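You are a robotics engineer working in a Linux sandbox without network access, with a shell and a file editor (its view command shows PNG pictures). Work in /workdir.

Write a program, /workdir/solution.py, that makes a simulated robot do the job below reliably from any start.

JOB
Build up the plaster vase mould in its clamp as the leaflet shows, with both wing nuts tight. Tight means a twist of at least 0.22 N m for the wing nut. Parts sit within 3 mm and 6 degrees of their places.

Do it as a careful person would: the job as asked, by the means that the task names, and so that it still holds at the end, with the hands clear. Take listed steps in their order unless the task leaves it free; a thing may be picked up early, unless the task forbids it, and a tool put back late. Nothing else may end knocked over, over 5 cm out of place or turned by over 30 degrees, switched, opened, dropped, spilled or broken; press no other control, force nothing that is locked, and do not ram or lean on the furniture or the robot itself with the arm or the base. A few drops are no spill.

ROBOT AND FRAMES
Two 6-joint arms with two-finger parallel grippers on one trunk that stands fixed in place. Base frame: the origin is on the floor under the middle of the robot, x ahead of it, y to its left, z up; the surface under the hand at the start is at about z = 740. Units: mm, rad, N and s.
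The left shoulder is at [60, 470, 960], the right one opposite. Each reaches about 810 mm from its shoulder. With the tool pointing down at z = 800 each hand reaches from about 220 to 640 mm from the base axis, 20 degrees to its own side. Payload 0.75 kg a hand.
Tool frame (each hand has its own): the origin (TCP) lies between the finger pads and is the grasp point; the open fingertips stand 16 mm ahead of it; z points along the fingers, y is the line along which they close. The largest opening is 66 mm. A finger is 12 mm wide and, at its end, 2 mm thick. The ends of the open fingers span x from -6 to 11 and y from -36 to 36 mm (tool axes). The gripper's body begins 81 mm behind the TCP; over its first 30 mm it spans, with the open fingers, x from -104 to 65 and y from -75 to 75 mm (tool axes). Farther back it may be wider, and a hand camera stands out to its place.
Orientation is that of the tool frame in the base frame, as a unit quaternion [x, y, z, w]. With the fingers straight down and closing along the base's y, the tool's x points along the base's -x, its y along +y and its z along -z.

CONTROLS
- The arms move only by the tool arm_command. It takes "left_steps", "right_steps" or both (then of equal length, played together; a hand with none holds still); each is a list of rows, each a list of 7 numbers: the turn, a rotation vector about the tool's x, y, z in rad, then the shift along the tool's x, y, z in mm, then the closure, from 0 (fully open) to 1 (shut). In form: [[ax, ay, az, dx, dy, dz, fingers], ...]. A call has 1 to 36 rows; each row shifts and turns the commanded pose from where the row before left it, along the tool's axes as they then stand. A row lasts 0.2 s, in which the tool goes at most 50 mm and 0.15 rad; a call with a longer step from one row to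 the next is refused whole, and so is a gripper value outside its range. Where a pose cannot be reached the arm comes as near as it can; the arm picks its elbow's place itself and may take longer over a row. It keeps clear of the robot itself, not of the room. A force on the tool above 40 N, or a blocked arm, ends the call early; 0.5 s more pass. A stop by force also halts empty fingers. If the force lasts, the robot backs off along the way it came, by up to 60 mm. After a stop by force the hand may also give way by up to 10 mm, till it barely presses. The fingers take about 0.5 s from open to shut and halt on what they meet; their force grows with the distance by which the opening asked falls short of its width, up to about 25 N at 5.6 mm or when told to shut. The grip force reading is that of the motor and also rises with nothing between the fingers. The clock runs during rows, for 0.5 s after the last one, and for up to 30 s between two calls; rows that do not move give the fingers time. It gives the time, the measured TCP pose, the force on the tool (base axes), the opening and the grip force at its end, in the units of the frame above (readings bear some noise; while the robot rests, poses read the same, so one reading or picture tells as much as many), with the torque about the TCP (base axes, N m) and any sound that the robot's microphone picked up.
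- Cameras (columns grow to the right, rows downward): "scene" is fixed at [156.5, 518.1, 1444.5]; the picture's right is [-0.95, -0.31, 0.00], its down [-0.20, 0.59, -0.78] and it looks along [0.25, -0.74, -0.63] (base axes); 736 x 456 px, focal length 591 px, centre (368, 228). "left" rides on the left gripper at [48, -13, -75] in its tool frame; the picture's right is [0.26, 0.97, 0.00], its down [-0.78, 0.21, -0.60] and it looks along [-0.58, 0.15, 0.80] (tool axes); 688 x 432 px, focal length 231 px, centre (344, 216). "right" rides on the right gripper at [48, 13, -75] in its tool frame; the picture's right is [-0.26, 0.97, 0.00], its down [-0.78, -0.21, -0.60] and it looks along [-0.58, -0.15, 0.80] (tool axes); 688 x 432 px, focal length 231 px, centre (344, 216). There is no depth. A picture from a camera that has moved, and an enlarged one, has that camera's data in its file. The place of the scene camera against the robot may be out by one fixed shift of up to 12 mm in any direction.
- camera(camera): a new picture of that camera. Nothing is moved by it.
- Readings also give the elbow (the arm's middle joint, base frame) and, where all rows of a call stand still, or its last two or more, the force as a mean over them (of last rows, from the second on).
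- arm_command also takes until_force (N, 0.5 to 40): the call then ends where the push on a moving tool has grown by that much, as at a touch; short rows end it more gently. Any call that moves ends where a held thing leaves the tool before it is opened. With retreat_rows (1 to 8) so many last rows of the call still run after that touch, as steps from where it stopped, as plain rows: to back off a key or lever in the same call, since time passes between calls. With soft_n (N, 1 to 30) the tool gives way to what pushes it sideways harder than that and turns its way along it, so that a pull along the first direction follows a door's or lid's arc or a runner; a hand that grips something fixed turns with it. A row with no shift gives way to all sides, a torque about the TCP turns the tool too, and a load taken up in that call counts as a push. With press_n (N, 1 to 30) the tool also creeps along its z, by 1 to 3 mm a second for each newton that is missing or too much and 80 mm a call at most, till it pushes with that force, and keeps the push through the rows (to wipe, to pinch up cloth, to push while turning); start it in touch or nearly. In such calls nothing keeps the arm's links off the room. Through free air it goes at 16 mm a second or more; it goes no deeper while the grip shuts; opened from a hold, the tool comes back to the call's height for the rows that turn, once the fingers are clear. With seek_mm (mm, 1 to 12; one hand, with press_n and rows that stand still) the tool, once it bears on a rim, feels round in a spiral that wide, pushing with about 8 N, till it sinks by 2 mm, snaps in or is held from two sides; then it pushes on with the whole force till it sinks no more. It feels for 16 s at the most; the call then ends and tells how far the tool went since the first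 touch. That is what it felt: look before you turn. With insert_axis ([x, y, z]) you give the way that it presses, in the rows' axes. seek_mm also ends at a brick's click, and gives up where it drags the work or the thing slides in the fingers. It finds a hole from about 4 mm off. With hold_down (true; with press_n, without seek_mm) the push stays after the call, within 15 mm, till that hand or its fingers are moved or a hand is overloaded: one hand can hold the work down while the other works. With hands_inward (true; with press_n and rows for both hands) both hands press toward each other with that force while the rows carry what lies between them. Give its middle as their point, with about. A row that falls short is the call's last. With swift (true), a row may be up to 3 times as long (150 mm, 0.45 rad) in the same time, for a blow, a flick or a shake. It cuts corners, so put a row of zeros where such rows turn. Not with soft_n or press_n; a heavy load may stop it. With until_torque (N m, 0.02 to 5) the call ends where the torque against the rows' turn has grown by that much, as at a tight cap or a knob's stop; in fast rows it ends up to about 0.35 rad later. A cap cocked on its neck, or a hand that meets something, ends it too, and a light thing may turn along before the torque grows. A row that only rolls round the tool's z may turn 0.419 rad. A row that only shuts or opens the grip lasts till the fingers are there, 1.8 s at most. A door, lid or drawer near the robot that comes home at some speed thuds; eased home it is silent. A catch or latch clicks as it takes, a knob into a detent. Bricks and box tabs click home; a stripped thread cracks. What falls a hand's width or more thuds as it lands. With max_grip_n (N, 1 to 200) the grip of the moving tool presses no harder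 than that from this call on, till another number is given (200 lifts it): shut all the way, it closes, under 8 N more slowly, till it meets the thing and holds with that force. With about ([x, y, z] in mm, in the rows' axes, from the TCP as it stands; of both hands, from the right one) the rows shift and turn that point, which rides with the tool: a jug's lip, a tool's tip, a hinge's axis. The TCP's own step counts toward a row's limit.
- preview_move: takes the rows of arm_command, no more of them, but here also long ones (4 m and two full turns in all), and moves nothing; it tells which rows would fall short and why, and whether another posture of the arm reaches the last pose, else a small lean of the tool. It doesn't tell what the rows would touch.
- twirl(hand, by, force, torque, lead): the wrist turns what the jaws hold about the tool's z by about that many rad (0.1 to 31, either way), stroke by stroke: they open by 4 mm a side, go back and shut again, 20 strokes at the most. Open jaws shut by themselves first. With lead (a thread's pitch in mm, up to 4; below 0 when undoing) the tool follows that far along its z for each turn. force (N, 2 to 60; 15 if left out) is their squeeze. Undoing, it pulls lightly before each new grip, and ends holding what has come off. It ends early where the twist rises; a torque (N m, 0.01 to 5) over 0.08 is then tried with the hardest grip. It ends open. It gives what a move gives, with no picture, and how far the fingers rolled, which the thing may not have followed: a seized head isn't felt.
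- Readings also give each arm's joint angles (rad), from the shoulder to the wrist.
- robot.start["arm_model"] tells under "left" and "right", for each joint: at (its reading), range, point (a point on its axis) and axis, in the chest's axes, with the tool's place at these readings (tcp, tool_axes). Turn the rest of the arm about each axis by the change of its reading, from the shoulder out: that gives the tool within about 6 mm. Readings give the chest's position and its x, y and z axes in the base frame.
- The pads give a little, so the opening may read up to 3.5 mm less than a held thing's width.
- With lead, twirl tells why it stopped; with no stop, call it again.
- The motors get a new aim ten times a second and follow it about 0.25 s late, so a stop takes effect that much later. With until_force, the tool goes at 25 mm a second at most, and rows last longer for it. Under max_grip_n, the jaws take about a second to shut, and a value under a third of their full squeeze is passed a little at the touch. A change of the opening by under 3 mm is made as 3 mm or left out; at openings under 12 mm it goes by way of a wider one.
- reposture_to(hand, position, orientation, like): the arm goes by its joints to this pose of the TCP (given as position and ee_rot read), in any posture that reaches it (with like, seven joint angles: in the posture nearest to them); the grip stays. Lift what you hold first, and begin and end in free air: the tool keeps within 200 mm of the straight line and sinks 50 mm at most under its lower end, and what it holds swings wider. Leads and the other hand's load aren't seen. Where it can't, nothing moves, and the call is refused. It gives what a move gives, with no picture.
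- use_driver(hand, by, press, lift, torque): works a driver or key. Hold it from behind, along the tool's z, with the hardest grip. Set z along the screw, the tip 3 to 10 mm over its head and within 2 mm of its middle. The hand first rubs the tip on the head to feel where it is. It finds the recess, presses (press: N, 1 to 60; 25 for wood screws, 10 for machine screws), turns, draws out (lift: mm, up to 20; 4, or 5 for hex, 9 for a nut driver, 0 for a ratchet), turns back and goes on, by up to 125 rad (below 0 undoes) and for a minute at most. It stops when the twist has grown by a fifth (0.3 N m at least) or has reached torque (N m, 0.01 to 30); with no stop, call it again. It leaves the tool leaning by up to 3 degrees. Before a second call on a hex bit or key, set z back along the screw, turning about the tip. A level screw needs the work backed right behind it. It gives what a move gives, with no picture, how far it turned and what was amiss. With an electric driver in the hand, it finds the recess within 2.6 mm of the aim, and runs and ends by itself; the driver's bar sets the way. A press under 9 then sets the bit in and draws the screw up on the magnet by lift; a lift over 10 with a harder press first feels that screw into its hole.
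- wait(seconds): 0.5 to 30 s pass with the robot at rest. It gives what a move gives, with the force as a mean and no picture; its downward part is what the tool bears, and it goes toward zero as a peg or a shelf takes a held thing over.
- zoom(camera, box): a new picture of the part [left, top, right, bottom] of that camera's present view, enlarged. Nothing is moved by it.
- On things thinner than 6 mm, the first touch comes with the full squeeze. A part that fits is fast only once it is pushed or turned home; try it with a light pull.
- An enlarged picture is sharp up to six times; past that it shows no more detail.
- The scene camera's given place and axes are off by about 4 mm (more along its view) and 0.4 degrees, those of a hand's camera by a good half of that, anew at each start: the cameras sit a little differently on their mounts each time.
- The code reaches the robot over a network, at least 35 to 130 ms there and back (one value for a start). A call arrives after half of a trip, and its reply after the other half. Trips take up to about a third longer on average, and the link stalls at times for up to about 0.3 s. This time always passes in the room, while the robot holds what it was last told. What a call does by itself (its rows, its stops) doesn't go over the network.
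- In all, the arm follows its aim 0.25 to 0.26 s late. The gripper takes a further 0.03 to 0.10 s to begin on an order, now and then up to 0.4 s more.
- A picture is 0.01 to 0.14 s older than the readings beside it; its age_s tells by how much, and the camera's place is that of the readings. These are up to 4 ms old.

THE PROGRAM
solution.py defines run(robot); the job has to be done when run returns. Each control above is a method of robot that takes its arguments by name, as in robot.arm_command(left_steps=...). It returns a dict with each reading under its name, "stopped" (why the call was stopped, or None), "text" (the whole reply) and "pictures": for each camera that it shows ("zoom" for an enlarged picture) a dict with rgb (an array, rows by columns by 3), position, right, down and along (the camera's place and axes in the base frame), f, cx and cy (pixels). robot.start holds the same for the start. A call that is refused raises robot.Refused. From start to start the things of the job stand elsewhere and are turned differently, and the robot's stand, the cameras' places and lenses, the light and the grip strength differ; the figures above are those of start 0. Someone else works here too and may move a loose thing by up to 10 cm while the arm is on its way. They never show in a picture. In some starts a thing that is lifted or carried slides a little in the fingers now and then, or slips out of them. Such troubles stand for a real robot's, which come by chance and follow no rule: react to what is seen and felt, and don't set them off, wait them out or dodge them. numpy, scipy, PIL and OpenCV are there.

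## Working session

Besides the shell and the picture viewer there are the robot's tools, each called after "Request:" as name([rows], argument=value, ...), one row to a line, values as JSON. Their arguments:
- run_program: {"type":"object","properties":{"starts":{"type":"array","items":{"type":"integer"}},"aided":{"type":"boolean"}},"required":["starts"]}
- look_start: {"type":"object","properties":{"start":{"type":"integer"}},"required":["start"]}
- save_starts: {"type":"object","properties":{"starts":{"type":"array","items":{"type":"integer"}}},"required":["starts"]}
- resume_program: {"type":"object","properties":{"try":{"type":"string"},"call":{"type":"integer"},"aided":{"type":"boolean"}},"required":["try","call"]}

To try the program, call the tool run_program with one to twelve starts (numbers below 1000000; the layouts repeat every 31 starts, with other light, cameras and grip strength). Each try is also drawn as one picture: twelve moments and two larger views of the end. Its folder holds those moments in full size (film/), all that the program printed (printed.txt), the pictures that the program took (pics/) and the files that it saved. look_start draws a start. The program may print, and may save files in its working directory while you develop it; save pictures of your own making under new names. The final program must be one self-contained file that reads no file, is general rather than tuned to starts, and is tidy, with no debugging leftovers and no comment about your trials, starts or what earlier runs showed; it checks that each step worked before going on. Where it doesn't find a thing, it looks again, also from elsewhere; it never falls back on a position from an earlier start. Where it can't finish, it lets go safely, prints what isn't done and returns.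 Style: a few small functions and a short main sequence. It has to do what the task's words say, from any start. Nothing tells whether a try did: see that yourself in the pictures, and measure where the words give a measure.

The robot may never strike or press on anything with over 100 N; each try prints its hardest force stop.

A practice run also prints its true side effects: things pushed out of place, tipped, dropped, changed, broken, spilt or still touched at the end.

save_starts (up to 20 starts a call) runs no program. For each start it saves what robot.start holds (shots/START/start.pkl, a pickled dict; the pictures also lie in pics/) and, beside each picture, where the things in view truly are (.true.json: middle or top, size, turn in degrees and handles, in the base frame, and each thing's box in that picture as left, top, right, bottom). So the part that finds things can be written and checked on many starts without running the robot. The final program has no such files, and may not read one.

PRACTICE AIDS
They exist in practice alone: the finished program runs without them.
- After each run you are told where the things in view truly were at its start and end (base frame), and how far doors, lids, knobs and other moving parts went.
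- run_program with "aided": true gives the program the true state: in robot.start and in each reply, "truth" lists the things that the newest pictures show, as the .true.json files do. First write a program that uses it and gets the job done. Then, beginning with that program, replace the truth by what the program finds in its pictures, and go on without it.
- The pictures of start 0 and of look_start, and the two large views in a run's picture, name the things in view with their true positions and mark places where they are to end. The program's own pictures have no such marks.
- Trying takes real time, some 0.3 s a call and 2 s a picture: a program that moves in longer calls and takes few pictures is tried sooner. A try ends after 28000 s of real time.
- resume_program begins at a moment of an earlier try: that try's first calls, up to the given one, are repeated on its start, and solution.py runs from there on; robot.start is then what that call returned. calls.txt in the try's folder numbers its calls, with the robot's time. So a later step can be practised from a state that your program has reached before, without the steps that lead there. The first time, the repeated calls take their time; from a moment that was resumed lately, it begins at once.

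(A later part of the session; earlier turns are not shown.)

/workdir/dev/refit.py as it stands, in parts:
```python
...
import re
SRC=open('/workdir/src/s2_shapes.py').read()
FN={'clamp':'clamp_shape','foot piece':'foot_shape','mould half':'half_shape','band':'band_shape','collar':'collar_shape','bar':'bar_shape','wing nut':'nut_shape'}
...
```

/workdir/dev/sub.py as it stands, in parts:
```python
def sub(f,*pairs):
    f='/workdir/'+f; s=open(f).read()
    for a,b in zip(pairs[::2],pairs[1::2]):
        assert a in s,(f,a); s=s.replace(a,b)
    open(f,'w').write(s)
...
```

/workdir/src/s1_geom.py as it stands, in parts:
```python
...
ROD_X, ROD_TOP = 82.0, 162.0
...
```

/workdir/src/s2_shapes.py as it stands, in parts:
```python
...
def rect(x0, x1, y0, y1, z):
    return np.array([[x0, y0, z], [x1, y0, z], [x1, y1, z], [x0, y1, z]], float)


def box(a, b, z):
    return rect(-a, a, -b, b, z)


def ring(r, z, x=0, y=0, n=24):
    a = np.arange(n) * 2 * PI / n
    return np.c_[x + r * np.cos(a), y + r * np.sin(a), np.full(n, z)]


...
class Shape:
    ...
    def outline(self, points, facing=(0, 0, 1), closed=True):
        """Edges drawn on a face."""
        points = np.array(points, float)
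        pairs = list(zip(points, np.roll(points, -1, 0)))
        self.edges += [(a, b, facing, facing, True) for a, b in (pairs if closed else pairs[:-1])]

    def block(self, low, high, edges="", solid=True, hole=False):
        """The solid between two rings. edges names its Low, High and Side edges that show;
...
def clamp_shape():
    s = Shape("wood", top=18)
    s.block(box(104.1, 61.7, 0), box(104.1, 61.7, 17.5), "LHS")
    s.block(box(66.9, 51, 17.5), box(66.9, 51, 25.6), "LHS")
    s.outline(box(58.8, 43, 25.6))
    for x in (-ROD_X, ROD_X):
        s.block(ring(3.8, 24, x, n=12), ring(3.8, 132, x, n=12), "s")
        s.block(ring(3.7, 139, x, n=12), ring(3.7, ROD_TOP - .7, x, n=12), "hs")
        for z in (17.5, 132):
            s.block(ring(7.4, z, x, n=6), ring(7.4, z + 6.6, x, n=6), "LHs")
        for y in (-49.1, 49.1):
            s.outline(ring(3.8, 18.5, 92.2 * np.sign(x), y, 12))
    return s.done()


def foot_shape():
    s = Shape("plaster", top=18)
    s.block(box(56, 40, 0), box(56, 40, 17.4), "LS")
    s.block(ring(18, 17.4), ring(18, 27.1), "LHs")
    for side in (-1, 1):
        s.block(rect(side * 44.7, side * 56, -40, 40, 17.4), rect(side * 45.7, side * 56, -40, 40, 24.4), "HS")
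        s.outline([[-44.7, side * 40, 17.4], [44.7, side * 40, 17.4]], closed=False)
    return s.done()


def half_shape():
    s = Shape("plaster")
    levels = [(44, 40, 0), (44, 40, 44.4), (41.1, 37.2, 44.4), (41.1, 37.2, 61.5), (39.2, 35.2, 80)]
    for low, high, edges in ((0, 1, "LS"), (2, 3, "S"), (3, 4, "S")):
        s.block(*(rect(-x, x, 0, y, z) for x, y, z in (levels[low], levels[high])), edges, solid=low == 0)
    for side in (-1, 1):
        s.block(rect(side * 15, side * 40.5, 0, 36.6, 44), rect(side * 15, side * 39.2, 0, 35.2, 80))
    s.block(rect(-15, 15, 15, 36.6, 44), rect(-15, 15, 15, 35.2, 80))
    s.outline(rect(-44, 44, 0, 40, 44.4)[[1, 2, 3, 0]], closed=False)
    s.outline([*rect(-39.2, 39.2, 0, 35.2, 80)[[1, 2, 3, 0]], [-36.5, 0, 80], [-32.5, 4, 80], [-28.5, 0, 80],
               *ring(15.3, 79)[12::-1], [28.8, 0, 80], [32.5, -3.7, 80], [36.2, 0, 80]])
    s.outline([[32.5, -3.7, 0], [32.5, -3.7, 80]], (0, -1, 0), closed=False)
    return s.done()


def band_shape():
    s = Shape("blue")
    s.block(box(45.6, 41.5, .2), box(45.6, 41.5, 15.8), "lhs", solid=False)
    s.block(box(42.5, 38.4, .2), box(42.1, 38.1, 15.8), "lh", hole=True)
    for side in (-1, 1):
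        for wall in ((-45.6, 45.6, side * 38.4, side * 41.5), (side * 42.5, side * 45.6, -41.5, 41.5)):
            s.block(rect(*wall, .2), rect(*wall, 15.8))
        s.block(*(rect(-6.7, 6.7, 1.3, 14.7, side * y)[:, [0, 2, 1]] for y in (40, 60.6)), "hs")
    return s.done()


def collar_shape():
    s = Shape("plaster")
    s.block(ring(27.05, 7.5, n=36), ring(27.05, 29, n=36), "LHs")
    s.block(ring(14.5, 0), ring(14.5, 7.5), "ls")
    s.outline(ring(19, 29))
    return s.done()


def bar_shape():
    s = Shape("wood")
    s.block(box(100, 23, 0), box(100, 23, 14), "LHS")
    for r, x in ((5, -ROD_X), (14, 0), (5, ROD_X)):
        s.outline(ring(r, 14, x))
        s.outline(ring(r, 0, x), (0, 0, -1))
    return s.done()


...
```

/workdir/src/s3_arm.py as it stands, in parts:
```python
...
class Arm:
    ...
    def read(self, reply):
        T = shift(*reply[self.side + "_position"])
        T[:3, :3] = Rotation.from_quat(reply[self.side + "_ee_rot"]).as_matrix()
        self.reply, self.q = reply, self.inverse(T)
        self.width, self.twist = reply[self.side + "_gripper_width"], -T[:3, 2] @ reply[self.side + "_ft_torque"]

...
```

```bash
cd /workdir && cat src/s9*.py; ls dev; cat dev/harness.py dev/x1.py dev/x5.py
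```

```text
# ------------------------------------------------------------------- job

def seats(world):
    """Where the parts go, as the leaflet shows; the halves and the nuts have two seats each."""
    def on(*things):
        return lambda: shift(*np.mean([t.pose[:2, 3] for t in things], 0) - world.clamp.pose[:2, 3]) @ world.clamp.pose

    def places(z, count, x=0, first=0):
        return shift(x, 0, z) @ turn(Z, first + np.arange(count) * 2 * PI / count)

    clamp, foot, mould = on(world.clamp), on(world.foot, world.foot, world.clamp), on(*world.halves)
    return {world.foot: Seat(clamp, places(18, 2), 8, .8, 1.6),
            world.halves[0]: Seat(foot, places(36, 1, first=PI), 10, .8, 2, 2),
            world.halves[1]: Seat(foot, places(36, 1), 10, .8, 2, 4),
            world.band: Seat(mould, places(80.5, 2), 36, .8, 2.5),
            world.collar: Seat(mould, places(108.5, 24), 8, .7, 2.5),
            world.bar: Seat(clamp, places(138.5, 2), 24, .5, 2.5),
            world.nuts[0]: Seat(clamp, places(159, 24, -ROD_X), 3, .5, 3),
            world.nuts[1]: Seat(clamp, places(159, 24, ROD_X), 3, .5, 3)}


def can_bring(world, thing, seat, ahead=()):
    try:
        return bool(plan(world, thing, seat.on() @ seat.places, not ahead, ahead))
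    except Trouble:
        return False


def fetch_forward(world, seat):
    """Moves the later parts out from behind the clamp while the hands can still get at them."""
    for thing in world.band, world.collar, world.bar, *world.nuts:
        before = itertools.takewhile(lambda t: t is not thing and t not in world.nuts, seat)
        ahead = [(t.shape, world.clamp.pose @ seat[t].places[0]) for t in before]
        x, y = thing.pose[:2, 3] - world.clamp.pose[:2, 3]
        if x > 50 and abs(y) < 190 and not thing.disturbed and can_bring(world, thing, seat[thing], ahead):
            bring(world, thing, seat[thing], ahead)


def close_mould(world, seat):
    """Sets in the far half, slides the near one against it, and sees that neither has shifted the other."""
    first, second = world.halves
    if not can_bring(world, first, seat[first]):
        seat[first], seat[second], first, second = seat[second], seat[first], second, first
    for half in first, second, first, second:
        if not half.placed or not sits(half, seat[half], .7):
            bring(world, half, seat[half])


def build(world):
    find_clamp(world)
    search_for(world, world.things)
    world.halves.sort(key=lambda half: -half.pose[0, 3])
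    world.nuts.sort(key=lambda nut: nut.pose[1, 3])
    seat = seats(world)
    fetch_forward(world, seat)
    bring(world, world.foot, seat[world.foot])
    fetch_forward(world, seat)
    close_mould(world, seat)
    for thing in world.band, world.collar, world.bar:
        bring(world, thing, seat[thing])
    for nut, torque in zip(world.nuts, (SNUG, TIGHT)):
        bring(world, nut, seat[nut])
        screw(world, nut, torque)
    screw(world, world.nuts[0], TIGHT)


def withdraw(world, arm):
    """Puts down what the hand still holds, and takes the hand clear of the work."""
    if arm.held:
        spots = free_spots(world, arm.held, obstacles(world), 20.0)
        cost = strain(arm, spots @ inv(arm.held.pose), .2) + norm((spots - arm.tool())[:, :2, 3], axis=1) / 50
        for spot in spots[np.argsort(cost)[:4]]:
            with contextlib.suppress(Trouble):
                if arm.held:
                    set_down(world, arm, spot)
    with contextlib.suppress(Trouble):
        if arm.held:
            arm.move(shift(z=TABLE - lowest(arm.held.shape, world.where(arm.held))) @ arm.tool(), until_force=8)
            let_go(arm, arm.width + 12)
        park(world, arm)


def run(robot):
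    world = World(robot)
    try:
        build(world)
        print("The mould is built up in its clamp and both wing nuts are tight.")
    except (Trouble, robot.Refused) as trouble:
        missing = [thing.name for thing in world.things[1:] if not thing.placed]
        print(f"Not finished: {trouble}. Not in place: {', '.join(missing) or 'nothing'}. The wing nuts are not both tight.")
    for arm in world.arms:
        withdraw(world, arm)
bench.py
bias.py
bias2.py
crop.py
e1.py
e2.py
e3.py
e4.py
e5.py
e6.py
fitgeo.py
geo.pkl
geo0.py
hand.pkl
harness.py
jq.py
kin0.py
lay.pkl
lib0.py
mont.py
off.py
picks.py
refit.py
res.py
sits.py
state.py
sub.py
sum.sh
tdet.py
top.py
tplan.py
tplan2.py
tr.py
truth.py
vis0.py
why.py
x1.py
x2.py
x3.py
x4.py
x5.py

# ======================= development harness =======================
import pickle, time, os, sys, traceback
np.set_printoptions(precision=1, suppress=True, linewidth=220)
class Dbg: calls = 0; pics = 0; t0 = time.time(); f = None; truth = None; world = None
def log(*a):
    if Dbg.f is None: Dbg.f = open('log.txt', 'w')
    print('%3d' % Dbg.calls, *a, file=Dbg.f, flush=True)
class Spy:
    def __init__(s, robot): s.r = robot; s.start = robot.start; s.Refused = robot.Refused
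    def __getattr__(s, name):
        f = getattr(s.r, name)
        def g(**k):
            Dbg.calls += 1
            r = f(**k)
            if r.get('pictures'): Dbg.pic = list(r['pictures'].values())[0]
            if r.get('truth'): Dbg.truth = r['truth']
            if r.get('stopped'): log('STOPPED', name, r['stopped'])
            for l in r['text'].split('\n'):
                if 'sound' in l or 'heard' in l or 'short' in l or name in ('twirl',) and not l.startswith(('left', 'right', 'chest', 'clock')): log('TEXT', l[:200])
            return r
        return g
def fmt(v): return np.array2string(np.r_[v[:3], np.array(v[3:]) / DEG], separator=' ')
def overlay(w, arm, scale=1):
    v = arm.view; im = cv2.resize(np.uint8((v.rgb - 4).clip(0, 255)), None, fx=scale, fy=scale)
    for t in w.things:
        if t.pose is None: continue
        M = w.relative(arm, t)[0]; i = visible(v, t.shape, M, w.blockers(arm, t))
        for u in (v.project(apply(M, t.shape.points[i])) + .5) * scale - .5: cv2.circle(im, (int(u[0] * 8), int(u[1] * 8)), 4, (255, 0, 0), -1, cv2.LINE_AA, 3)
    return im
_look = look
def look(world, arm, anew=None):
    before = arm.tool(); hb = arm.held.pose.copy() if arm.held else None
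    state = pickle.dumps(snapshot(world))
    seen = _look(world, arm, anew)
    os.makedirs('ov', exist_ok=True); cv2.imwrite('ov/%03d.jpg' % Dbg.calls, overlay(world, arm)[..., ::-1]); open('ov/%03d.pkl' % Dbg.calls, 'wb').write(state)
    pickle.dump((arm.side, {**Dbg.pic, 'rgb': cv2.imencode('.png', np.asarray(Dbg.pic['rgb']))[1]}, Dbg.truth), open('ov/%03d.pic' % Dbg.calls, 'wb'))
    log('look', arm.side[0] + ' anew' * bool(anew), ' '.join('%s%s%d' % (t.name[:2], '' if s else '!', 100 * t.support) for t, s in seen.items() if s is not None), 'dtool', fmt(arm.offset(before, TIPS)),
        '' if hb is None else 'dheld' + fmt(vector(inv(hb) @ arm.held.pose)))
    return seen
def snapshot(w):
    return dict(arms=[{k: (tuple(v) if k == 'grasp' and v else v if k != 'held' or v is None else w.things.index(v)) for k, v in a.__dict__.items() if k not in ('robot', 'view', 'reply')} for a in w.arms],
                things=[{k: (v if k != 'holder' or v is None else w.arms.index(v)) for k, v in t.__dict__.items() if k not in ('shape', 'rests')} for t in w.things],
                cov=w.covariance, last=[w.last[a] for a in w.arms], back=w.back, calls=Dbg.calls)
def restore(w, s):
    for a, d in zip(w.arms, s['arms']):
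        a.__dict__.update(d); a.grasp = a.grasp and Grasp(*a.grasp); a.held = None if d['held'] is None else w.things[d['held']]
    for t, d in zip(w.things, s['things']):
        t.__dict__.update(d); t.holder = None if d['holder'] is None else w.arms[d['holder']]
    w.covariance, w.back, Dbg.calls = s['cov'], s['back'], s['calls']; w.last = dict(zip(w.arms, s['last']))
def traced(name, show=lambda *a, **k: '', after=lambda r, *a, **k: None, owner=None):
    f = getattr(owner, name) if owner else globals()[name]
    def g(*a, **k):
        s = show(*a, **k)
        if s is not None: log(name.upper(), s, 't%d' % (time.time() - Dbg.t0))
        r = f(*a, **k); s = after(r, *a, **k)
        if s is not None: log(' ', name, s)
        return r
    if owner: setattr(owner, name, g)
    else: globals()[name] = g
def rel(w, t): return fmt(np.r_[(inv(w.clamp.pose) @ w.where(t))[:3, 3], vector(inv(w.clamp.pose) @ w.where(t))[3:]])
acos = lambda v: np.arccos(np.clip(v, -1, 1))
none = lambda *a, **k: None
traced('pick', lambda w, a, t, g: '%s %s w%g lean %d tw %d at %s' % (a.side, t.name, g.width, acos(-entry(w, t, g)[2, 2]) / DEG, g.twist / DEG, rel(w, t)), lambda r, w, a, t, g: 'in hand vs plan ' + fmt(vector(g.pose @ t.pose)))
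traced('set_down'); traced('insert', after=lambda r, w, a, *_: rel(w, a.held)); traced('survey'); traced('find_clamp')
traced('travel', none, lambda r, w, a, T: fmt(a.offset(T, TIPS)))
traced('locate', none, lambda r, w, t, s: '%s %s %s' % (t.name, r, rel(w, t) if r else ''))
traced('search', none, lambda r, w, t, *a: '%s %.2f' % (t.name, r[1]))
traced('leave_in_place', lambda *a: '', lambda r, w, a, *_: ' '.join(t.name[:2] + rel(w, t) for t in w.things[1:] if t.pose is not None and norm((t.pose - w.clamp.pose)[:2, 3]) < 90))
traced('move', none, lambda r, a, *P, **k: '%s miss %s F %s' % ('touch' if k.get('touching') else '', fmt(a.offset(P[-1], a.held.pose[:3, 3] if a.held else TIPS)), np.array(a.reply[a.side + '_force'])), Arm)
traced('trim', none, lambda r, a, T, p, *_: '%s %s' % (r, fmt(a.offset(T, p))), Arm)
traced('grip', none, lambda r, a, o, *_, **k: '%g -> %.1f %.1fN' % (o, a.width, a.reply[a.side + '_finger_force']), Arm)
traced('roll', none, lambda r, a, by, **k: '%.2f -> %.2f aim %.2f twist %.2f F %s' % (by, a.q[5], a.aim[5], a.twist, np.array(a.reply[a.side + '_force'])), Arm)
traced('plan', none, lambda r, w, t, *a: '%s %s %s w%g lean %d t%d' % (r[0].side, r[3], r[1].use, r[1].width, acos(-(r[2] @ r[1].pose)[2, 2]) / DEG, time.time() - Dbg.t0))
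def misfit(t, s):
    v = vector(inv(s.on() @ s.places) @ t.pose); return fmt(v[abs(v[:, 5]).argmin()])
traced('sits', none, lambda r, t, s, *a: '%s %s %s' % (t.name, r, misfit(t, s)))
traced('inspect', none, lambda r, w, a, t, y: '%s %s' % (t.name, rel(w, t))); traced('carry'); traced('draw_out')
traced('sink', none, lambda r, a, d: '%.1f %s F %s' % (d, rel(Dbg.world, a.held), np.array(a.reply[a.side + '_force'])), Arm)
traced('check_hold', none, lambda r, w, a, *_: '%s %s' % (r and round(r, 1), rel(w, a.held)))
traced('start_thread', after=lambda r, w, a: '%s %s' % (r, rel(w, a.held)))
traced('follow', none, lambda r, a, P, **k: None if not k.get('touching') or len(P) > 12 or not a.held or a.held.name != 'wing nut' else '%s F %s' % (rel(Dbg.world, a.held), np.array(a.reply[a.side + '_force'])), Arm)
traced('fork_post', none, lambda r, w, n: '%s %d' % (r[0].side, acos(r[1][2, 2]) / DEG))
traced('fork_pose', none, lambda r, w, a, n, t: rel(w, n))
traced('screw', lambda w, *a: save(w) or ''); traced('bring', lambda w, t, *a: save(w) or t.name)
def note(t): log('TROUBLE', t)
def save(w):
    Dbg.world = w
    pickle.dump(snapshot(w), open('state%03d.pkl' % Dbg.calls, 'wb')); log('SAVED', Dbg.calls)
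_run = run
def run(robot):
    try:
        _run(Spy(robot)); log('END t%d' % (time.time() - Dbg.t0))
    except Exception:
        log(traceback.format_exc()); print(traceback.format_exc()[-100:])
_build = build
def build(w):
    Dbg.world = w
    try:
        _build(w); log('DONE')
    except Exception:
        log('FAILED', traceback.format_exc()); raise
def run(robot):
    w = resumed(robot)
    try:
        seat = seats(w); a, b = w.halves
        if b.placed and not a.placed or a.placed and b.placed and a.pose[1, 1] * (seat[a].on() @ seat[a].places[0])[1, 1] < 0: w.halves.reverse(); seat = seats(w)
        if not w.foot.placed: fetch_forward(w, seat); bring(w, w.foot, seat[w.foot])
        if not a.placed and not b.placed and not a.holder and not b.holder: fetch_forward(w, seat)
        if not w.band.placed and not w.band.holder: close_mould(w, seat)
        for thing in w.band, w.collar, w.bar, *w.nuts:
            if not thing.placed: bring(w, thing, seat[thing])
            if thing in w.nuts and thing.pose[2, 3] > 894.9: screw(w, thing, .4)
        log('DONE t%d' % (time.time() - Dbg.t0)); print('DONE')
    except Exception:
        log('FAILED', traceback.format_exc()); print(traceback.format_exc()[-100:])
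    for arm in w.arms: withdraw(w, arm)
```

```bash
cd /workdir && cat dev/sits.py dev/off.py dev/tplan.py dev/sub.py dev/top.py dev/why.py dev/sum.sh dev/tr.py dev/picks.py dev/crop.py dev/res.py; ls; ls tries 2>/dev/null | tail -30
```

```text
import sys,re,glob,pickle,os,numpy as np
LAY=pickle.load(open('/workdir/dev/lay.pkl','rb'))
Z={'foot':772.5,'half':816,'band':828.5,'collar':863,'bar':885.5}
for pat in sys.argv[2:]:
  for f in sorted(glob.glob(f'/workdir/runs/{pat}/log.txt')):
    st=int(f.split('start')[1].split('/')[0]); c=LAY[st%31][0]; prev=''
    for l in open(f):
        m=re.match(r'\s*(\d+)\s+sits (.*) (True|False) (.*)',l)
        if m and 'inspect' in prev and (sys.argv[1]=='all' or m[3]=='False'):
            key=[k for k in Z if k in m[2]][0]; s,p,T=pickle.load(open(f.replace('log.txt','ov/%03d.pic'%int(m[1])),'rb')); o=''
            for t in T or []:
                if key in t['name'] and 'square' not in t['name'] and np.hypot(*(np.array(t['centre'][:2])-c))<40:
                    d=np.array(t['centre'])-[*c,Z[key]]
                    if key=='half': d[0]-=18*np.sign(d[0])
                    o+=' | %g %g %g t%g'%(*d,t['tilt'])
            print(st,m[1],s[0],key,m[3][0],m[4],o)
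        prev=l
import pickle,sys,time,glob,os
from PIL import Image
for f in sorted(glob.glob('/workdir/src/s[0-9]*.py')): exec(compile(open(f).read(),f,'exec'))
exec(open('/workdir/dev/truth.py').read())
np.set_printoptions(precision=2,suppress=True,linewidth=200)
class Rb:
    def __init__(s,start): s.start=start
def overlay(w,arm,pic,scale=1,extra=()):
    v=View(pic); im=cv2.resize(np.asarray(pic['rgb']),None,fx=scale,fy=scale,interpolation=cv2.INTER_CUBIC)
    for t in [*w.things,w.fingers]:
        if t.pose is None: continue
        M=w.relative(arm,t)[0]; i=visible(v,t.shape,M,w.blockers(arm,t))
        for u in (v.project(apply(M,t.shape.points[i]))+.5)*scale-.5: cv2.circle(im,(int(u[0]*8),int(u[1]*8)),4,(255,0,0),-1,cv2.LINE_AA,3)
    return im
def grid(ims,out,cols=2):
    ims=list(ims)+[ims[0]*0]*(-len(ims)%cols)
    Image.fromarray(np.vstack([np.hstack(ims[i:i+cols]) for i in range(0,len(ims),cols)])).save(out)
exec(open('/workdir/dev/harness.py').read().split('_look = look')[0].split('def overlay')[0])
exec('def snapshot'+open('/workdir/dev/harness.py').read().split('def snapshot')[1].split('def traced')[0])
import json
START=pickle.load(open('/workdir/runs/009_start1/log.pkl','rb'))['start']
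def load_pic(path):
    j=json.load(open(path[:-4]+'.json')); j['rgb']=np.array(Image.open(path).convert('RGB')); return j
def at(run,call,see=True):
    """world as it was at the look of that call"""
    w=World(Rb(START)); restore(w,pickle.load(open(f'/workdir/runs/{run}/ov/{call:03d}.pkl','rb')))
    f=f'/workdir/runs/{run}/ov/{call:03d}'
    if os.path.exists(f+'.pic'):
        side,pic,w.truth=pickle.load(open(f+'.pic','rb')); pic['rgb']=cv2.imdecode(pic['rgb'],1); arm=w.arms[side=='left']
    else:
        l=[l for l in open(f'/workdir/runs/{run}/log.txt') if l.startswith('%3d look'%call)][0]; arm=w.arms[l.split()[2]=='l']
        pic=load_pic(f'/workdir/runs/{run}/pics/000_{arm.side}.png'); pic['rgb']=np.array(Image.open(f+'.jpg'))
    arm.view=View(pic); w.moved(arm)
    if see: w.see(arm,arm.view)
    return w,arm,pic
exec(open('/workdir/dev/off.py').read())
L=pickle.load(open('/workdir/runs/009_start1/log.pkl','rb'))
def why(w,t):
    out=[]
    for arm in w.arms:
        G=GRASPS[t.name]; E=np.array([entry(w,t,g) for g in G]); c=strain(arm,E); ok=np.flatnonzero(np.isfinite(c)); best=(-99,'')
        for k in ok:
            U=E[k]; U=np.array([U, clear_of(U,0),clear_of(U,20),clear_of(U)])
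            names=[o.name for o in w.things if o is not t]+['fence']; r=[]
            for n,o in zip(names,obstacles(w,[t])):
                r+=[(arm_clearance(arm,U,[o]).min()+2,'body-'+n),(clearance(finger_shape(G[k].opening),U,[o]).min(),'fing-'+n)]
            m=min(r)
            if m[0]>best[0]: best=(round(float(m[0]),1),m[1],int(lean(U[0])),round(float(c[k]),1))
        out.append((arm.side[0],len(ok),*best))
    return str(out)
def lean(T): return round(np.arccos(-T[2,2])/DEG)
def setup(st):
    w=World(Rb(L['start'])); put_truth(w,st); C=w.clamp.pose
    for t in w.things[1:]:
        x,y,z=(apply(t.pose,t.shape.wire)-C[:3,3]).T
        w.back=int(np.max((x-z/2+10)[abs(y+50)<215],initial=w.back))
    return w
real_bring=bring
def bring(w,t,seat,ahead=()):
    global out
    out+='|'+'*'*bool(ahead)+t.name[:2]
    for _ in range(12):
        try: arm,g,T,kind=plan(w,t,seat.on()@seat.places,not ahead,ahead)
        except Trouble:
            out+=' FAIL'+('held' if t.holder else why(w,t))
            if t.holder: t.holder.held=t.holder=None
            if not ahead: t.pose=seat.on()@seat.places[0]; t.placed=True
            return
        if arm is not t.holder:
            E=entry(w,t,g); out+=' %s%d'%(arm.side[0],lean(E))+('t%d'%(g.twist/DEG) if g.twist else '')+({11:'h',14:'H',32:'D',44:'C'}.get(g.width,''))
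            if t.holder: t.holder.held=None
            arm.q=arm.joints(E if not t.holder else shift(z=35)@E)[0]; t.pose=inv(g.pose); t.holder=arm; arm.held=t; arm.grasp=g; arm.width=g.width; t.disturbed=True
        else:
            out+='/%d'%lean(T@g.pose)+{'air':'A','goal':'','table':'T' if T[2,2]>.9 else 'L'}[kind]
            if kind=='air': arm.q=arm.joints(T@g.pose)[0]; continue
            t.pose=T; t.holder=arm.held=None
            if kind=='goal': t.placed=True; return
            if ahead: return
def screw(w,n,tq):
    global out
    a,t=fork_post(w,n); out+=' s%s%d'%(a.side[0],round(np.arccos(t[2,2])/DEG))
find_clamp=park=lambda *a:None
if __name__=='__main__':
  for st in map(int,sys.argv[1:]):
    w=setup(st); t0=time.time(); out=''; build(w)
    print(st,w.back,out,round(time.time()-t0),flush=True)
def sub(f,*pairs):
    f='/workdir/'+f; s=open(f).read()
    for a,b in zip(pairs[::2],pairs[1::2]):
        assert a in s,(f,a); s=s.replace(a,b)
    open(f,'w').write(s)
def between(f,a,b,new):
    f='/workdir/'+f; s=open(f).read(); i=s.index(a); j=s.index(b,i) if b else len(s)
    open(f,'w').write(s[:i]+new+s[j:])
def top(w,extra=(),size=1.0):
    """plan view of the world, x up, y left"""
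    c=w.clamp.pose[:2,3]; im=np.full((int(520*size),int(760*size),3),255,np.uint8)
    px=lambda P:np.c_[(c[1]+400-P[:,1]),(c[0]+250-P[:,0])]*size
    col={'wood':(200,150,80),'plaster':(170,170,170),'blue':(40,60,220),'brass':(220,190,0),None:(255,200,200)}
    for s,T in obstacles(w)[::-1]:
        for k in s.corners:
            P=apply(T,k); cv2.fillConvexPoly(im,cv2.convexHull(np.int32(px(P))),col[s.colour]); cv2.polylines(im,[cv2.convexHull(np.int32(px(P)))],True,(90,90,90))
    for s,T in extra:
        for k in s.corners: cv2.polylines(im,[cv2.convexHull(np.int32(px(apply(T,k))))],True,(255,0,0))
    for a in w.arms:
        for r in (600,700): cv2.circle(im,tuple(map(int,px(a.base[None,:3,3])[0])),int(r*size),(0,170,0))
    return im
def state(run,call):
    w=World(Rb(START)); restore(w,pickle.load(open(f'/workdir/runs/{run}/state{call:03d}.pkl','rb'))); return w
import sys; sys.argv=['x']
exec(open('/workdir/dev/tplan.py').read().split("if __name__")[0])
def table(w,t,G,arms=None,top=12):
  rows=[]
  for arm in arms or w.arms:
    E=np.array([entry(w,t,g) for g in G]); c=strain(arm,E)
    for k in np.flatnonzero(np.isfinite(c)):
        U=E[k]; U=np.array([U, clear_of(U,0),clear_of(U,20),clear_of(U)]); r=[]
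        names=[o.name for o in w.things if o is not t]+['fence']
        for n,o in zip(names,obstacles(w,[t])):
            r+=[(round(arm_clearance(arm,U,[o]).min()+2,1),'body-'+n),(round(clearance(finger_shape(G[k].opening),U,[o]).min(),1),'fing-'+n)]
        own=clearance(finger_shape(G[k].opening),U[:2],[(t.shape,t.pose)]).min()
        rows.append((min(r),arm.side[0],G[k].width,int(G[k].twist/DEG),lean(U[0]),round(c[k],1),round(clearance(BODY,U,obstacles(w)[-1:]).min(),1),round(own,1),int(np.arctan2(U[0,1,2],U[0,0,2])/DEG),int(U[0,2,0]>0)))
  for r in sorted(rows,reverse=True)[:top]: print(r)
if __name__=='__main__':
  w=setup(17); t=max(w.halves,key=lambda t:t.pose[0,3])
  table(w,t,GRASPS[t.name]); print()
  G=[g for side in (-1,1) for g in grasps((26.8*side,6,66),(-90,90),range(-49,50,7),25,38,8,use='shift')]
  table(w,t,G); print()
  G=[g for side in (-1,1) for g in grasps((26*side,11,66),(-68*side,180-68*side),range(-49,50,7),27,42,8,use='shift')]
  table(w,t,G); print()
  w=setup(16); t=max(w.nuts,key=lambda t:t.pose[0,3]); print(w.back)
  table(w,t,GRASPS[t.name])
#!/bin/bash
# one line per run: parts with their calls, troubles
for d in "$@"; do echo "== $d"; awk '/ BRING | SCREW /{printf "%s %s%s ", $1, ($2=="SCREW"?"SCREW":$3), ""} / sits .*False/{printf "\n   %s\n", $0} /TROUBLE|STOPPED|TEXT|DONE|FAILED|^Trouble|Error/{if ($0 !~ /twist|torque/) printf "\n   %s\n", substr($0,1,130)}' /workdir/runs/$d/log.txt | grep -v '^ *$' | uniq; echo; done
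import pickle,sys,glob
# tr.py RUN name call... : truth of the named things
run,name=sys.argv[1:3]
calls=[int(c) for c in sys.argv[3:]] or sorted(int(f[-7:-4]) for f in glob.glob(f'/workdir/runs/{run}/ov/*.pic'))
last=None
for c in calls:
    s,p,t=pickle.load(open(f'/workdir/runs/{run}/ov/{c:03d}.pic','rb'))
    o=' | '.join('%s %s y%g t%g'%(x['name'][-4:],[int(v) for v in x['centre']],x['yaw'],x['tilt']) for x in t if any(n in x['name'] for n in name.split(',')))
    if o and o!=last: print(c,o); last=o
import sys,re,glob
name=sys.argv[1]; rows=[]
for pat in sys.argv[2:]:
  for f in sorted(glob.glob(f'/workdir/runs/{pat}/log.txt')):
    L=open(f).read().split('\n')
    for i,l in enumerate(L):
        m=re.match(r'\s*(\d+) PICK (\w+) (.*) w(\S+) lean (\d+) tw (\S+) at',l)
        if not m or name not in m[3]: continue
        width=res=None; slides=[]
        for k in L[i+1:]:
            if ' PICK ' in k or 'LEAVE' in k or 'BRING' in k: break
            g=re.search(r'grip 0 -> (\S+) (\S+)',k)
            if g and width is None: width=g[1]+' '+g[2]
            if 'in hand vs plan' in k: res=k.split('plan')[1]
            elif res and 'check_hold' in k and k.split()[2]!='None': slides.append(float(k.split()[2]))
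            elif 'TROUBLE' in k: slides.append(k.split('TROUBLE')[1][-22:])
        if width: rows.append((float(m[4]),int(m[5]),int(m[6]),f.split('/')[-2][-11:].replace('start',''),m[1],m[2][0],width,res,[s for s in slides if isinstance(s,str) or s>2.5][:4]))
for r in sorted(rows): print(*r)
exec(open('/workdir/dev/off.py').read())
# usage: crop.py out name run:call ...   -> raw + overlay crops round the named thing nearest to the tool
def crop(run,call,name,half=45,scale=4):
    w,arm,pic=at(run,call)
    t=min([t for t in w.things if t.name.startswith(name) and t.pose is not None],key=lambda t:norm((w.where(t)-arm.tool())[:3,3]))
    M=w.relative(arm,t)[0]; u=arm.view.project(apply(M,t.shape.middle[None]))[0]
    half=int(max(half,1.3*t.shape.radius*231/M[2,3])); scale=180/half
    out=[]
    for im in (cv2.resize(np.asarray(pic['rgb']),None,fx=scale,fy=scale,interpolation=cv2.INTER_CUBIC),overlay(w,arm,pic,scale)):
        c=cv2.getRectSubPix(im,(360,360),tuple(map(float,u*scale))).copy(); cv2.putText(c,f'{run[-7:]}:{call} {t.support:.2f}',(3,14),0,.45,(255,255,0)); out.append(c)
    return out
if __name__=='__main__':
    ims=[]
    for a in sys.argv[3:]:
        r,c=a.split(':'); ims+=crop(r,int(c),sys.argv[2])
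    grid(ims,sys.argv[1],4)
"""res.py RUN CALL: writes dev/state.py with that saved state, for resume_program"""
import pickle,sys,base64,zlib,os
import numpy as np
run,call=sys.argv[1],int(sys.argv[2])
S=pickle.load(open('/workdir/runs/009_start1/log.pkl','rb'))['start']
S={k:v for k,v in S.items() if k not in('truth','text')}; S['pictures']={k:{a:b for a,b in v.items() if a!='rgb'} for k,v in S['pictures'].items()}
f=f'/workdir/runs/{run}/state{call:03d}.pkl'
if not os.path.exists(f): f=f'/workdir/runs/{run}/ov/{call:03d}.pkl'
blob=base64.b64encode(zlib.compress(pickle.dumps((S,pickle.load(open(f,'rb')))))).decode()
open('/workdir/dev/state.py','w').write(f'''
def resumed(robot):
    import base64, zlib, types
    S, state = pickle.loads(zlib.decompress(base64.b64decode("{blob}")))
    w = World(types.SimpleNamespace(start=S)); restore(w, state); w.robot = Spy(robot); Dbg.world = w
    for a in w.arms:
        a.robot = w.robot; q = a.q; a.read(robot.start)
        if abs(q - a.q).max() > .01: a.aim = a.q + a.sag + a.PLAY * a.way
    return w
''')
bak
build.sh
dev
pics
runs
shots
solution.py
src
start0
```

```bash
cd /workdir && cp -r src bak/src_024b && python3 - <<'E'
exec(open('dev/sub.py').read())
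sub('src/s2_shapes.py',
'''    s.block(box(104.1, 61.7, 0), box(104.1, 61.7, 17.5), "LHS")
    s.block(box(66.9, 51, 17.5), box(66.9, 51, 25.6), "LHS")
    s.outline(box(58.8, 43, 25.6))''',
'''    s.block(box(104.6, 61.7, 0), box(104.6, 61.7, 17), "LHS")
    s.block(box(66.9, 50.9, 17), box(66.9, 50.9, 25.2), "LHS")
    s.outline(box(59, 42.8, 25.2))''',
'ring(3.8, 132, x, n=12)','ring(3.8, 131.4, x, n=12)',
'ROD_TOP - .7','ROD_TOP - 1.5',
'for z in (17.5, 132):','for z in (17, 131.4):',
'ring(3.8, 18.5,','ring(3.8, 18.3,',
'''    s.block(box(56, 40, 0), box(56, 40, 17.4), "LS")
    s.block(ring(18, 17.4), ring(18, 27.1), "LHs")
    for side in (-1, 1):
        s.block(rect(side * 44.7, side * 56, -40, 40, 17.4), rect(side * 45.7, side * 56, -40, 40, 24.4), "HS")
        s.outline([[-44.7, side * 40, 17.4], [44.7, side * 40, 17.4]], closed=False)''',
'''    s.block(box(56.2, 40.2, 0), box(56.2, 40.2, 17.2), "LS")
    s.block(ring(18, 17.2), ring(18, 26.8), "LHs")
    for side in (-1, 1):
        s.block(*(rect(side * x, side * 56.2, -40.2, 40.2, z) for x, z in ((44.4, 17.2), (46.3, 24.4))), "HS")
        s.outline([[-44.4, side * 40.2, 17.2], [44.4, side * 40.2, 17.2]], closed=False)''',
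'levels = [(44, 40, 0), (44, 40, 44.4), (41.1, 37.2, 44.4), (41.1, 37.2, 61.5), (39.2, 35.2, 80)]',
'levels = [(44, 40, 0), (44, 40, 44.6), (41.1, 37.2, 44.6), (41.1, 37.2, 61.5), (39.2, 35.2, 80)]',
'rect(-44, 44, 0, 40, 44.4)','rect(-44, 44, 0, 40, 44.6)',
'ring(15.3, 79)','ring(15, 78.3)',
'''    s.block(box(45.6, 41.5, .2), box(45.6, 41.5, 15.8), "lhs", solid=False)
    s.block(box(42.5, 38.4, .2), box(42.1, 38.1, 15.8), "lh", hole=True)''',
'''    s.block(box(45.4, 41.5, .3), box(45.4, 41.5, 15.5), "lhs", solid=False)
    s.block(box(42.5, 38.4, .3), box(41.8, 38, 15.5), "lh", hole=True)''',
'''((-45.6, 45.6, side * 38.4, side * 41.5), (side * 42.5, side * 45.6, -41.5, 41.5))''','''((-45.4, 45.4, side * 38.4, side * 41.5), (side * 42.5, side * 45.4, -41.5, 41.5))''',
's.block(rect(*wall, .2), rect(*wall, 15.8))','s.block(rect(*wall, .3), rect(*wall, 15.5))',
'rect(-6.7, 6.7, 1.3, 14.7, side * y)[:, [0, 2, 1]] for y in (40, 60.6)','rect(-6.6, 6.6, 1, 15, side * y)[:, [0, 2, 1]] for y in (40, 60.5)',
'ring(27.05, 7.5, n=36), ring(27.05, 29, n=36)','ring(27.05, 7.3, n=36), ring(27.05, 28.7, n=36)',
'ring(14.5, 7.5)','ring(14.5, 7.3)','ring(19, 29)','ring(18.8, 28.7)',
'''    s.block(box(100, 23, 0), box(100, 23, 14), "LHS")
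    for r, x in ((5, -ROD_X), (14, 0), (5, ROD_X)):
        s.outline(ring(r, 14, x))''','''    s.block(box(100, 23, 0), box(100, 23, 13.7), "LHS")
    for r, x in ((4.6, -ROD_X), (13.7, 0), (4.6, ROD_X)):
        s.outline(ring(r, 13.7, x))''')
E
export OMP_NUM_THREADS=1 OPENBLAS_NUM_THREADS=1; python3 dev/sits.py all '024_*' | head -100
```

```text
0 85 r foot T [-0.7  0.6  2.   0.1 -0.6  0. ]  | 1 1 -0.5 t0
0 140 r half F [-0.2  2.4  0.2  0.8  0.1  0.2]  | 1 0 0 t0
0 142 r half T [-0.7  1.5  2.   0.3  0.3  0.2]  | 1 0 0 t0
0 217 r half T [ 0.2 -1.8 -0.1 -0.6  0.  -0. ]  | 1 0 0 t0 | 0 0 0 t0
0 249 r band T [ 0.  -0.9 -1.2  2.1  2.9 -0.1]  | 1 0 0.5 t0
0 284 r collar T [ 0.9  2.1 -2.3  1.1 -0.9 -0. ]  | 1 0 0 t0
0 313 r bar T [ 0.1  0.5 -0.5  0.3  0.1  0. ]  | 0 -1 -0.5 t0
1 79 r foot T [-0.2 -0.2  2.8  0.1  0.7 -0.1]  | 1 1 -0.5 t0
1 227 r half T [-0.5  1.4 -0.1  0.9  0.3  0.6]  | 1 0 0 t0
1 302 r half F [ 1.  -1.1  8.8 -2.1 -3.2  0.8]  | 2 1 0 t0 | 1 1 0 t0
1 304 r half F [ 2.1  0.8  0.2  0.8 -0.4  0.1]  | 2 1 0 t0 | 1 1 0 t0
1 337 r half F [ 0.8  3.  -0.9  2.6  0.1 -0.2]  | 3 1 0 t0 | 1 1 0 t0
1 339 r half T [ 1.5  0.9 -0.2  1.1 -0.3  0.1]  | 3 1 0 t0 | 1 1 0 t0
1 369 r band T [-0.2  1.5 -1.1  2.2 -1.7 -0.3]  | 1 1 0.5 t0
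1 399 r collar F [ 1.9  3.4 -2.5  1.5 -1.2 -0.4]  | 2 1 0 t0
1 401 r collar F [ 0.1  3.5 -2.3  1.8  0.2 -0.7]  | 2 1 0 t0
1 428 r collar F [-0.4  3.5 -2.5  2.3  0.  -0.1]  | 1 2 0 t0
1 430 r collar F [-2.2  3.8 -3.4  2.2  1.2 -0.4]  | 1 2 0 t0
1 459 r collar T [-0.2  2.8 -1.6  2.9  1.2 -0.5]  | 0 1 0 t0
1 497 r bar T [ 0.7  0.5 -0.3 -0.8 -0.5  0.4]  | -1 1 -0.5 t0
15 94 r foot T [ 0.7 -0.6  0.4  0.4  0.1  0.3]  | -1 -1 -0.5 t0
16 125 r foot T [ 0.4 -0.2  1.1  0.3 -0.   0.3]  | 0 0 -0.5 t0
16 157 l half T [-1.4 -0.9  1.3  0.3  1.3  0.2]  | -1 0 0 t0
16 189 l half F [ 1.1  2.8  0.5  1.4 -0.5  0.1]  | 0 1 0 t0 | 2 1 0 t0
16 191 l half T [ 0.4  1.   0.5  0.2 -0.2 -0. ]  | 0 1 0 t0 | 2 1 0 t0
16 225 l band T [-0.2 -0.6 -1.9  0.4 -2.9  0.2]  | 1 1 0.5 t0
16 291 l collar T [ 1.2  0.6 -0.3 -0.3 -1.8  0.4]  | 2 2 0 t0
16 323 l bar T [-0.2 -0.7  0.3 -0.4  0.  -0. ]  | 1 0 -0.5 t0
17 73 r foot T [-0.4  0.3  2.2  0.1  0.4  0.3]  | 1 1 -0.5 t0
17 177 r half T [-0.9  1.2 -0.2  1.   0.2  0. ]  | 0 1 0 t0
17 248 r half F [1.2 4.2 0.6 4.2 0.  0.4]  | 10 0 0 t0 | 0 1 0 t0
17 250 r half T [-0.5  0.9  2.8  0.9  0.6  0.6]  | 10 0 0 t0 | 0 1 0 t0
17 366 r band F [-2.1  7.8  8.3 -6.9 -2.3 -1. ]  | -7 0 17.5 t27
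17 368 r band F [  2.    7.4  15.3 -26.4   2.4  -1.8]  | -7 0 17.5 t27
17 491 r band F [-0.7  4.3 -0.1 -6.9 -6.2  0.8]  | -10 1 16.5 t28
17 493 r band F [  1.9   9.3  13.5 -26.6   2.5  -0.4]  | -10 1 16.5 t28
17 569 r band T [ 0.8 -2.1 -1.5  0.4 -0.1 -0.6]  | 2 1 0.5 t0
17 599 r collar F [-2.1 -2.4 -2.1 -1.1  1.1  0.6]  | 1 1 0 t0
17 601 r collar F [-1.2 -4.3 -3.  -2.  -0.1  1.4]  | 1 1 0 t0
17 635 r collar T [-2.   1.6 -2.4  0.7  1.2 -0.5]  | 1 -1 0 t0
17 684 r bar T [-1.1 -0.6 -1.1  0.9  0.3  0.3]  | -1 0 -0.5 t0
2 78 r foot F [-3.3  2.7  7.2  3.2 -0.4 -0.1]  | 0 0 -0.5 t0
2 80 r foot F [-3.1 -0.3  3.4 -1.3 -1.9 -0.3]  | 0 0 -0.5 t0
2 108 r foot F [-3.3  1.6  4.5  1.3 -0.5  0.3]  | 0 -1 -0.5 t0
2 110 r foot T [-1.6  0.   2.4  0.2  0.2  0.1]  | 0 -1 -0.5 t0
2 208 l half T [-0.5 -0.3  0.7  0.1  0.6  0.2]  | 0 -1 0 t0
2 246 l half T [ 0.6  0.4  0.9  0.7 -0.6  0.2]  | 2 -1 0 t0 | 1 -1 0 t0
2 313 r band F [-0.7  0.5  2.5  1.2 -6.2 -1.2]  | -1 -1 4.5 t5
2 315 r band F [-0.2 -0.2  2.6  1.2 -5.6 -1.5]  | -1 -1 4.5 t5
2 375 r band F [ 1.   0.   7.7  6.1 -1.3 -0.8]  | 0 -1 0.5 t0
2 377 r band T [-0.  -0.3  0.4  1.2 -1.6 -0.7]  | 0 -1 0.5 t0
2 416 l collar T [-1.2  1.3 -0.   0.9  0.1  0.5]  | 1 -1 0 t0
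2 447 l bar T [-0.3 -1.3 -0.1 -0.4 -0.  -0.1]  | 1 0 -0.5 t0
3 55 r foot F [ 0.8 -2.   2.6 -0.2  0.2  0.2]  | -1 0 -0.5 t0
3 57 r foot F [ 0.9 -1.3  2.  -0.1  0.2  0. ]  | -1 0 -0.5 t0
3 88 r foot T [ 0.5 -1.3  2.7  0.1 -0.   0.2]  | -1 0 -0.5 t0
3 152 r half T [-1.1  1.5 -0.   1.   0.4 -0.2]  | 0 0 0 t0
3 231 r half F [-3.4  3.3  3.7  2.1  2.4 -0.3]  | 6 1 0 t0 | 1 1 0 t0
3 233 r half F [-1.5  4.4  2.8  1.3  1.   0.2]  | 6 1 0 t0 | 1 1 0 t0
3 270 r half F [ 0.5  2.9  0.7  2.5 -0.1 -0.3]  | 6 1 0 t0 | 1 1 0 t0
3 272 r half T [-1.2  0.7  2.7  1.   0.7 -0.1]  | 6 1 0 t0 | 1 1 0 t0
3 306 r half T [-0.2  0.8  0.7  0.9  0.2 -0. ]  | 0 1 0 t0 | -1 1 0 t0
3 364 r band F [ 3.   3.6 -0.6 -8.6 -3.5  1.8]  | -9 1 17.5 t26
3 366 r band F [  1.6   4.1  14.4 -25.7   0.1   1.4]  | -9 1 17.5 t26
3 404 r band T [-0.6  0.8 -1.9  2.   0.1 -0.9]  | -2 1 0.5 t0
3 442 l collar T [-0.9 -0.3 -0.2  0.3  0.4 -0.1]  | -1 2 0 t0
3 480 r bar T [-1.2  0.1  0.5  0.3 -0.   0.3]  | 0 1 -0.5 t0
5 105 r foot F [-1.1  1.4  2.5  0.1 -0.3 -0.1]  | -1 -1 -0.5 t0
5 107 r foot F [-1.6  0.7  1.2 -0.3  0.5 -0.4]  | -1 -1 -0.5 t0
5 142 r foot T [ 0.4 -0.9  2.2 -0.1  0.4  0.1]  | 0 0 -0.5 t0
5 177 l half T [ 0.5 -0.2  0.3  0.6 -0.  -0.3]  | -1 0 0 t0
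5 249 l half T [ 0.5  1.4  1.   0.9 -0.4 -0. ]  | 2 -1 0 t0 | 1 -1 0 t0
5 281 r band T [-1.   1.5 -2.6  1.1 -0.7 -0.5]  | 1 -1 0.5 t0
5 313 l collar T [-0.6  0.6 -0.3  0.6  0.1 -0.1]  | 0 -1 0 t0
5 350 r bar T [-0.2  1.5  0.2 -0.2  0.2  0.2]  | 1 0 -0.5 t0
8 75 r foot T [-0.2 -0.2  1.9  0.  -0.4  0.3]  | 1 0 -0.5 t0
8 134 r half T [-0.9  0.8 -0.4  0.8  0.4 -0.7]  | 0 0 0 t0
8 163 r half F [ 0.3 -1.3  9.9 -2.2 -3.2  0.2]  | 1 0 0 t0 | 1 1 0 t0
8 165 r half T [-1.3  1.2  2.7  1.   0.7 -0.1]  | 1 0 0 t0 | 1 1 0 t0
8 197 r band F [ 0.2  0.3  8.1  5.8 -1.  -0.7]  | 1 1 0.5 t0
8 199 r band T [-0.8  0.2  0.3  1.4 -0.4 -0.8]  | 1 1 0.5 t0
8 258 r collar T [-0.7 -1.7 -1.5 -1.2  1.  -0.3]  | 1 0 0 t0
8 295 r bar T [ 1.5  0.2 -0.1 -0.1 -0.3 -0.3]  | 0 1 -0.5 t0
9 112 r foot F [ 1.4 -1.6  2.5 -0.1  0.3  0.2]  | -1 -1 -0.5 t0
9 114 r foot F [ 1.2 -1.1  1.2 -0.2 -0.2 -0. ]  | -1 -1 -0.5 t0
9 151 l foot T [ 0.5 -0.2  2.  -0.2 -0.3 -0.4]  | 1 -1 -0.5 t0
9 194 l half T [ 0.5 -0.5  0.7  0.3  0.  -0.8]  | -1 -1 0 t0
9 249 l half F [-0.8 -2.   1.1 -0.6  0.2  0.4]  | 1 -1 0 t0 | 2 -2 0 t0
9 251 l half T [ 0.7  0.   1.3  1.  -0.8  0.2]  | 1 -1 0 t0 | 2 -2 0 t0
9 288 r band T [-0.3  0.7 -1.3  1.6 -1.  -0.3]  | -2 -1 0.5 t0
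9 322 l collar T [ 1.3  1.6 -1.   0.1 -0.7 -0.3]  | -1 0 0 t0
9 373 l bar T [-1.  -1.2 -0.2 -0.1  0.  -0.1]  | 1 -1 -0.5 t0
```

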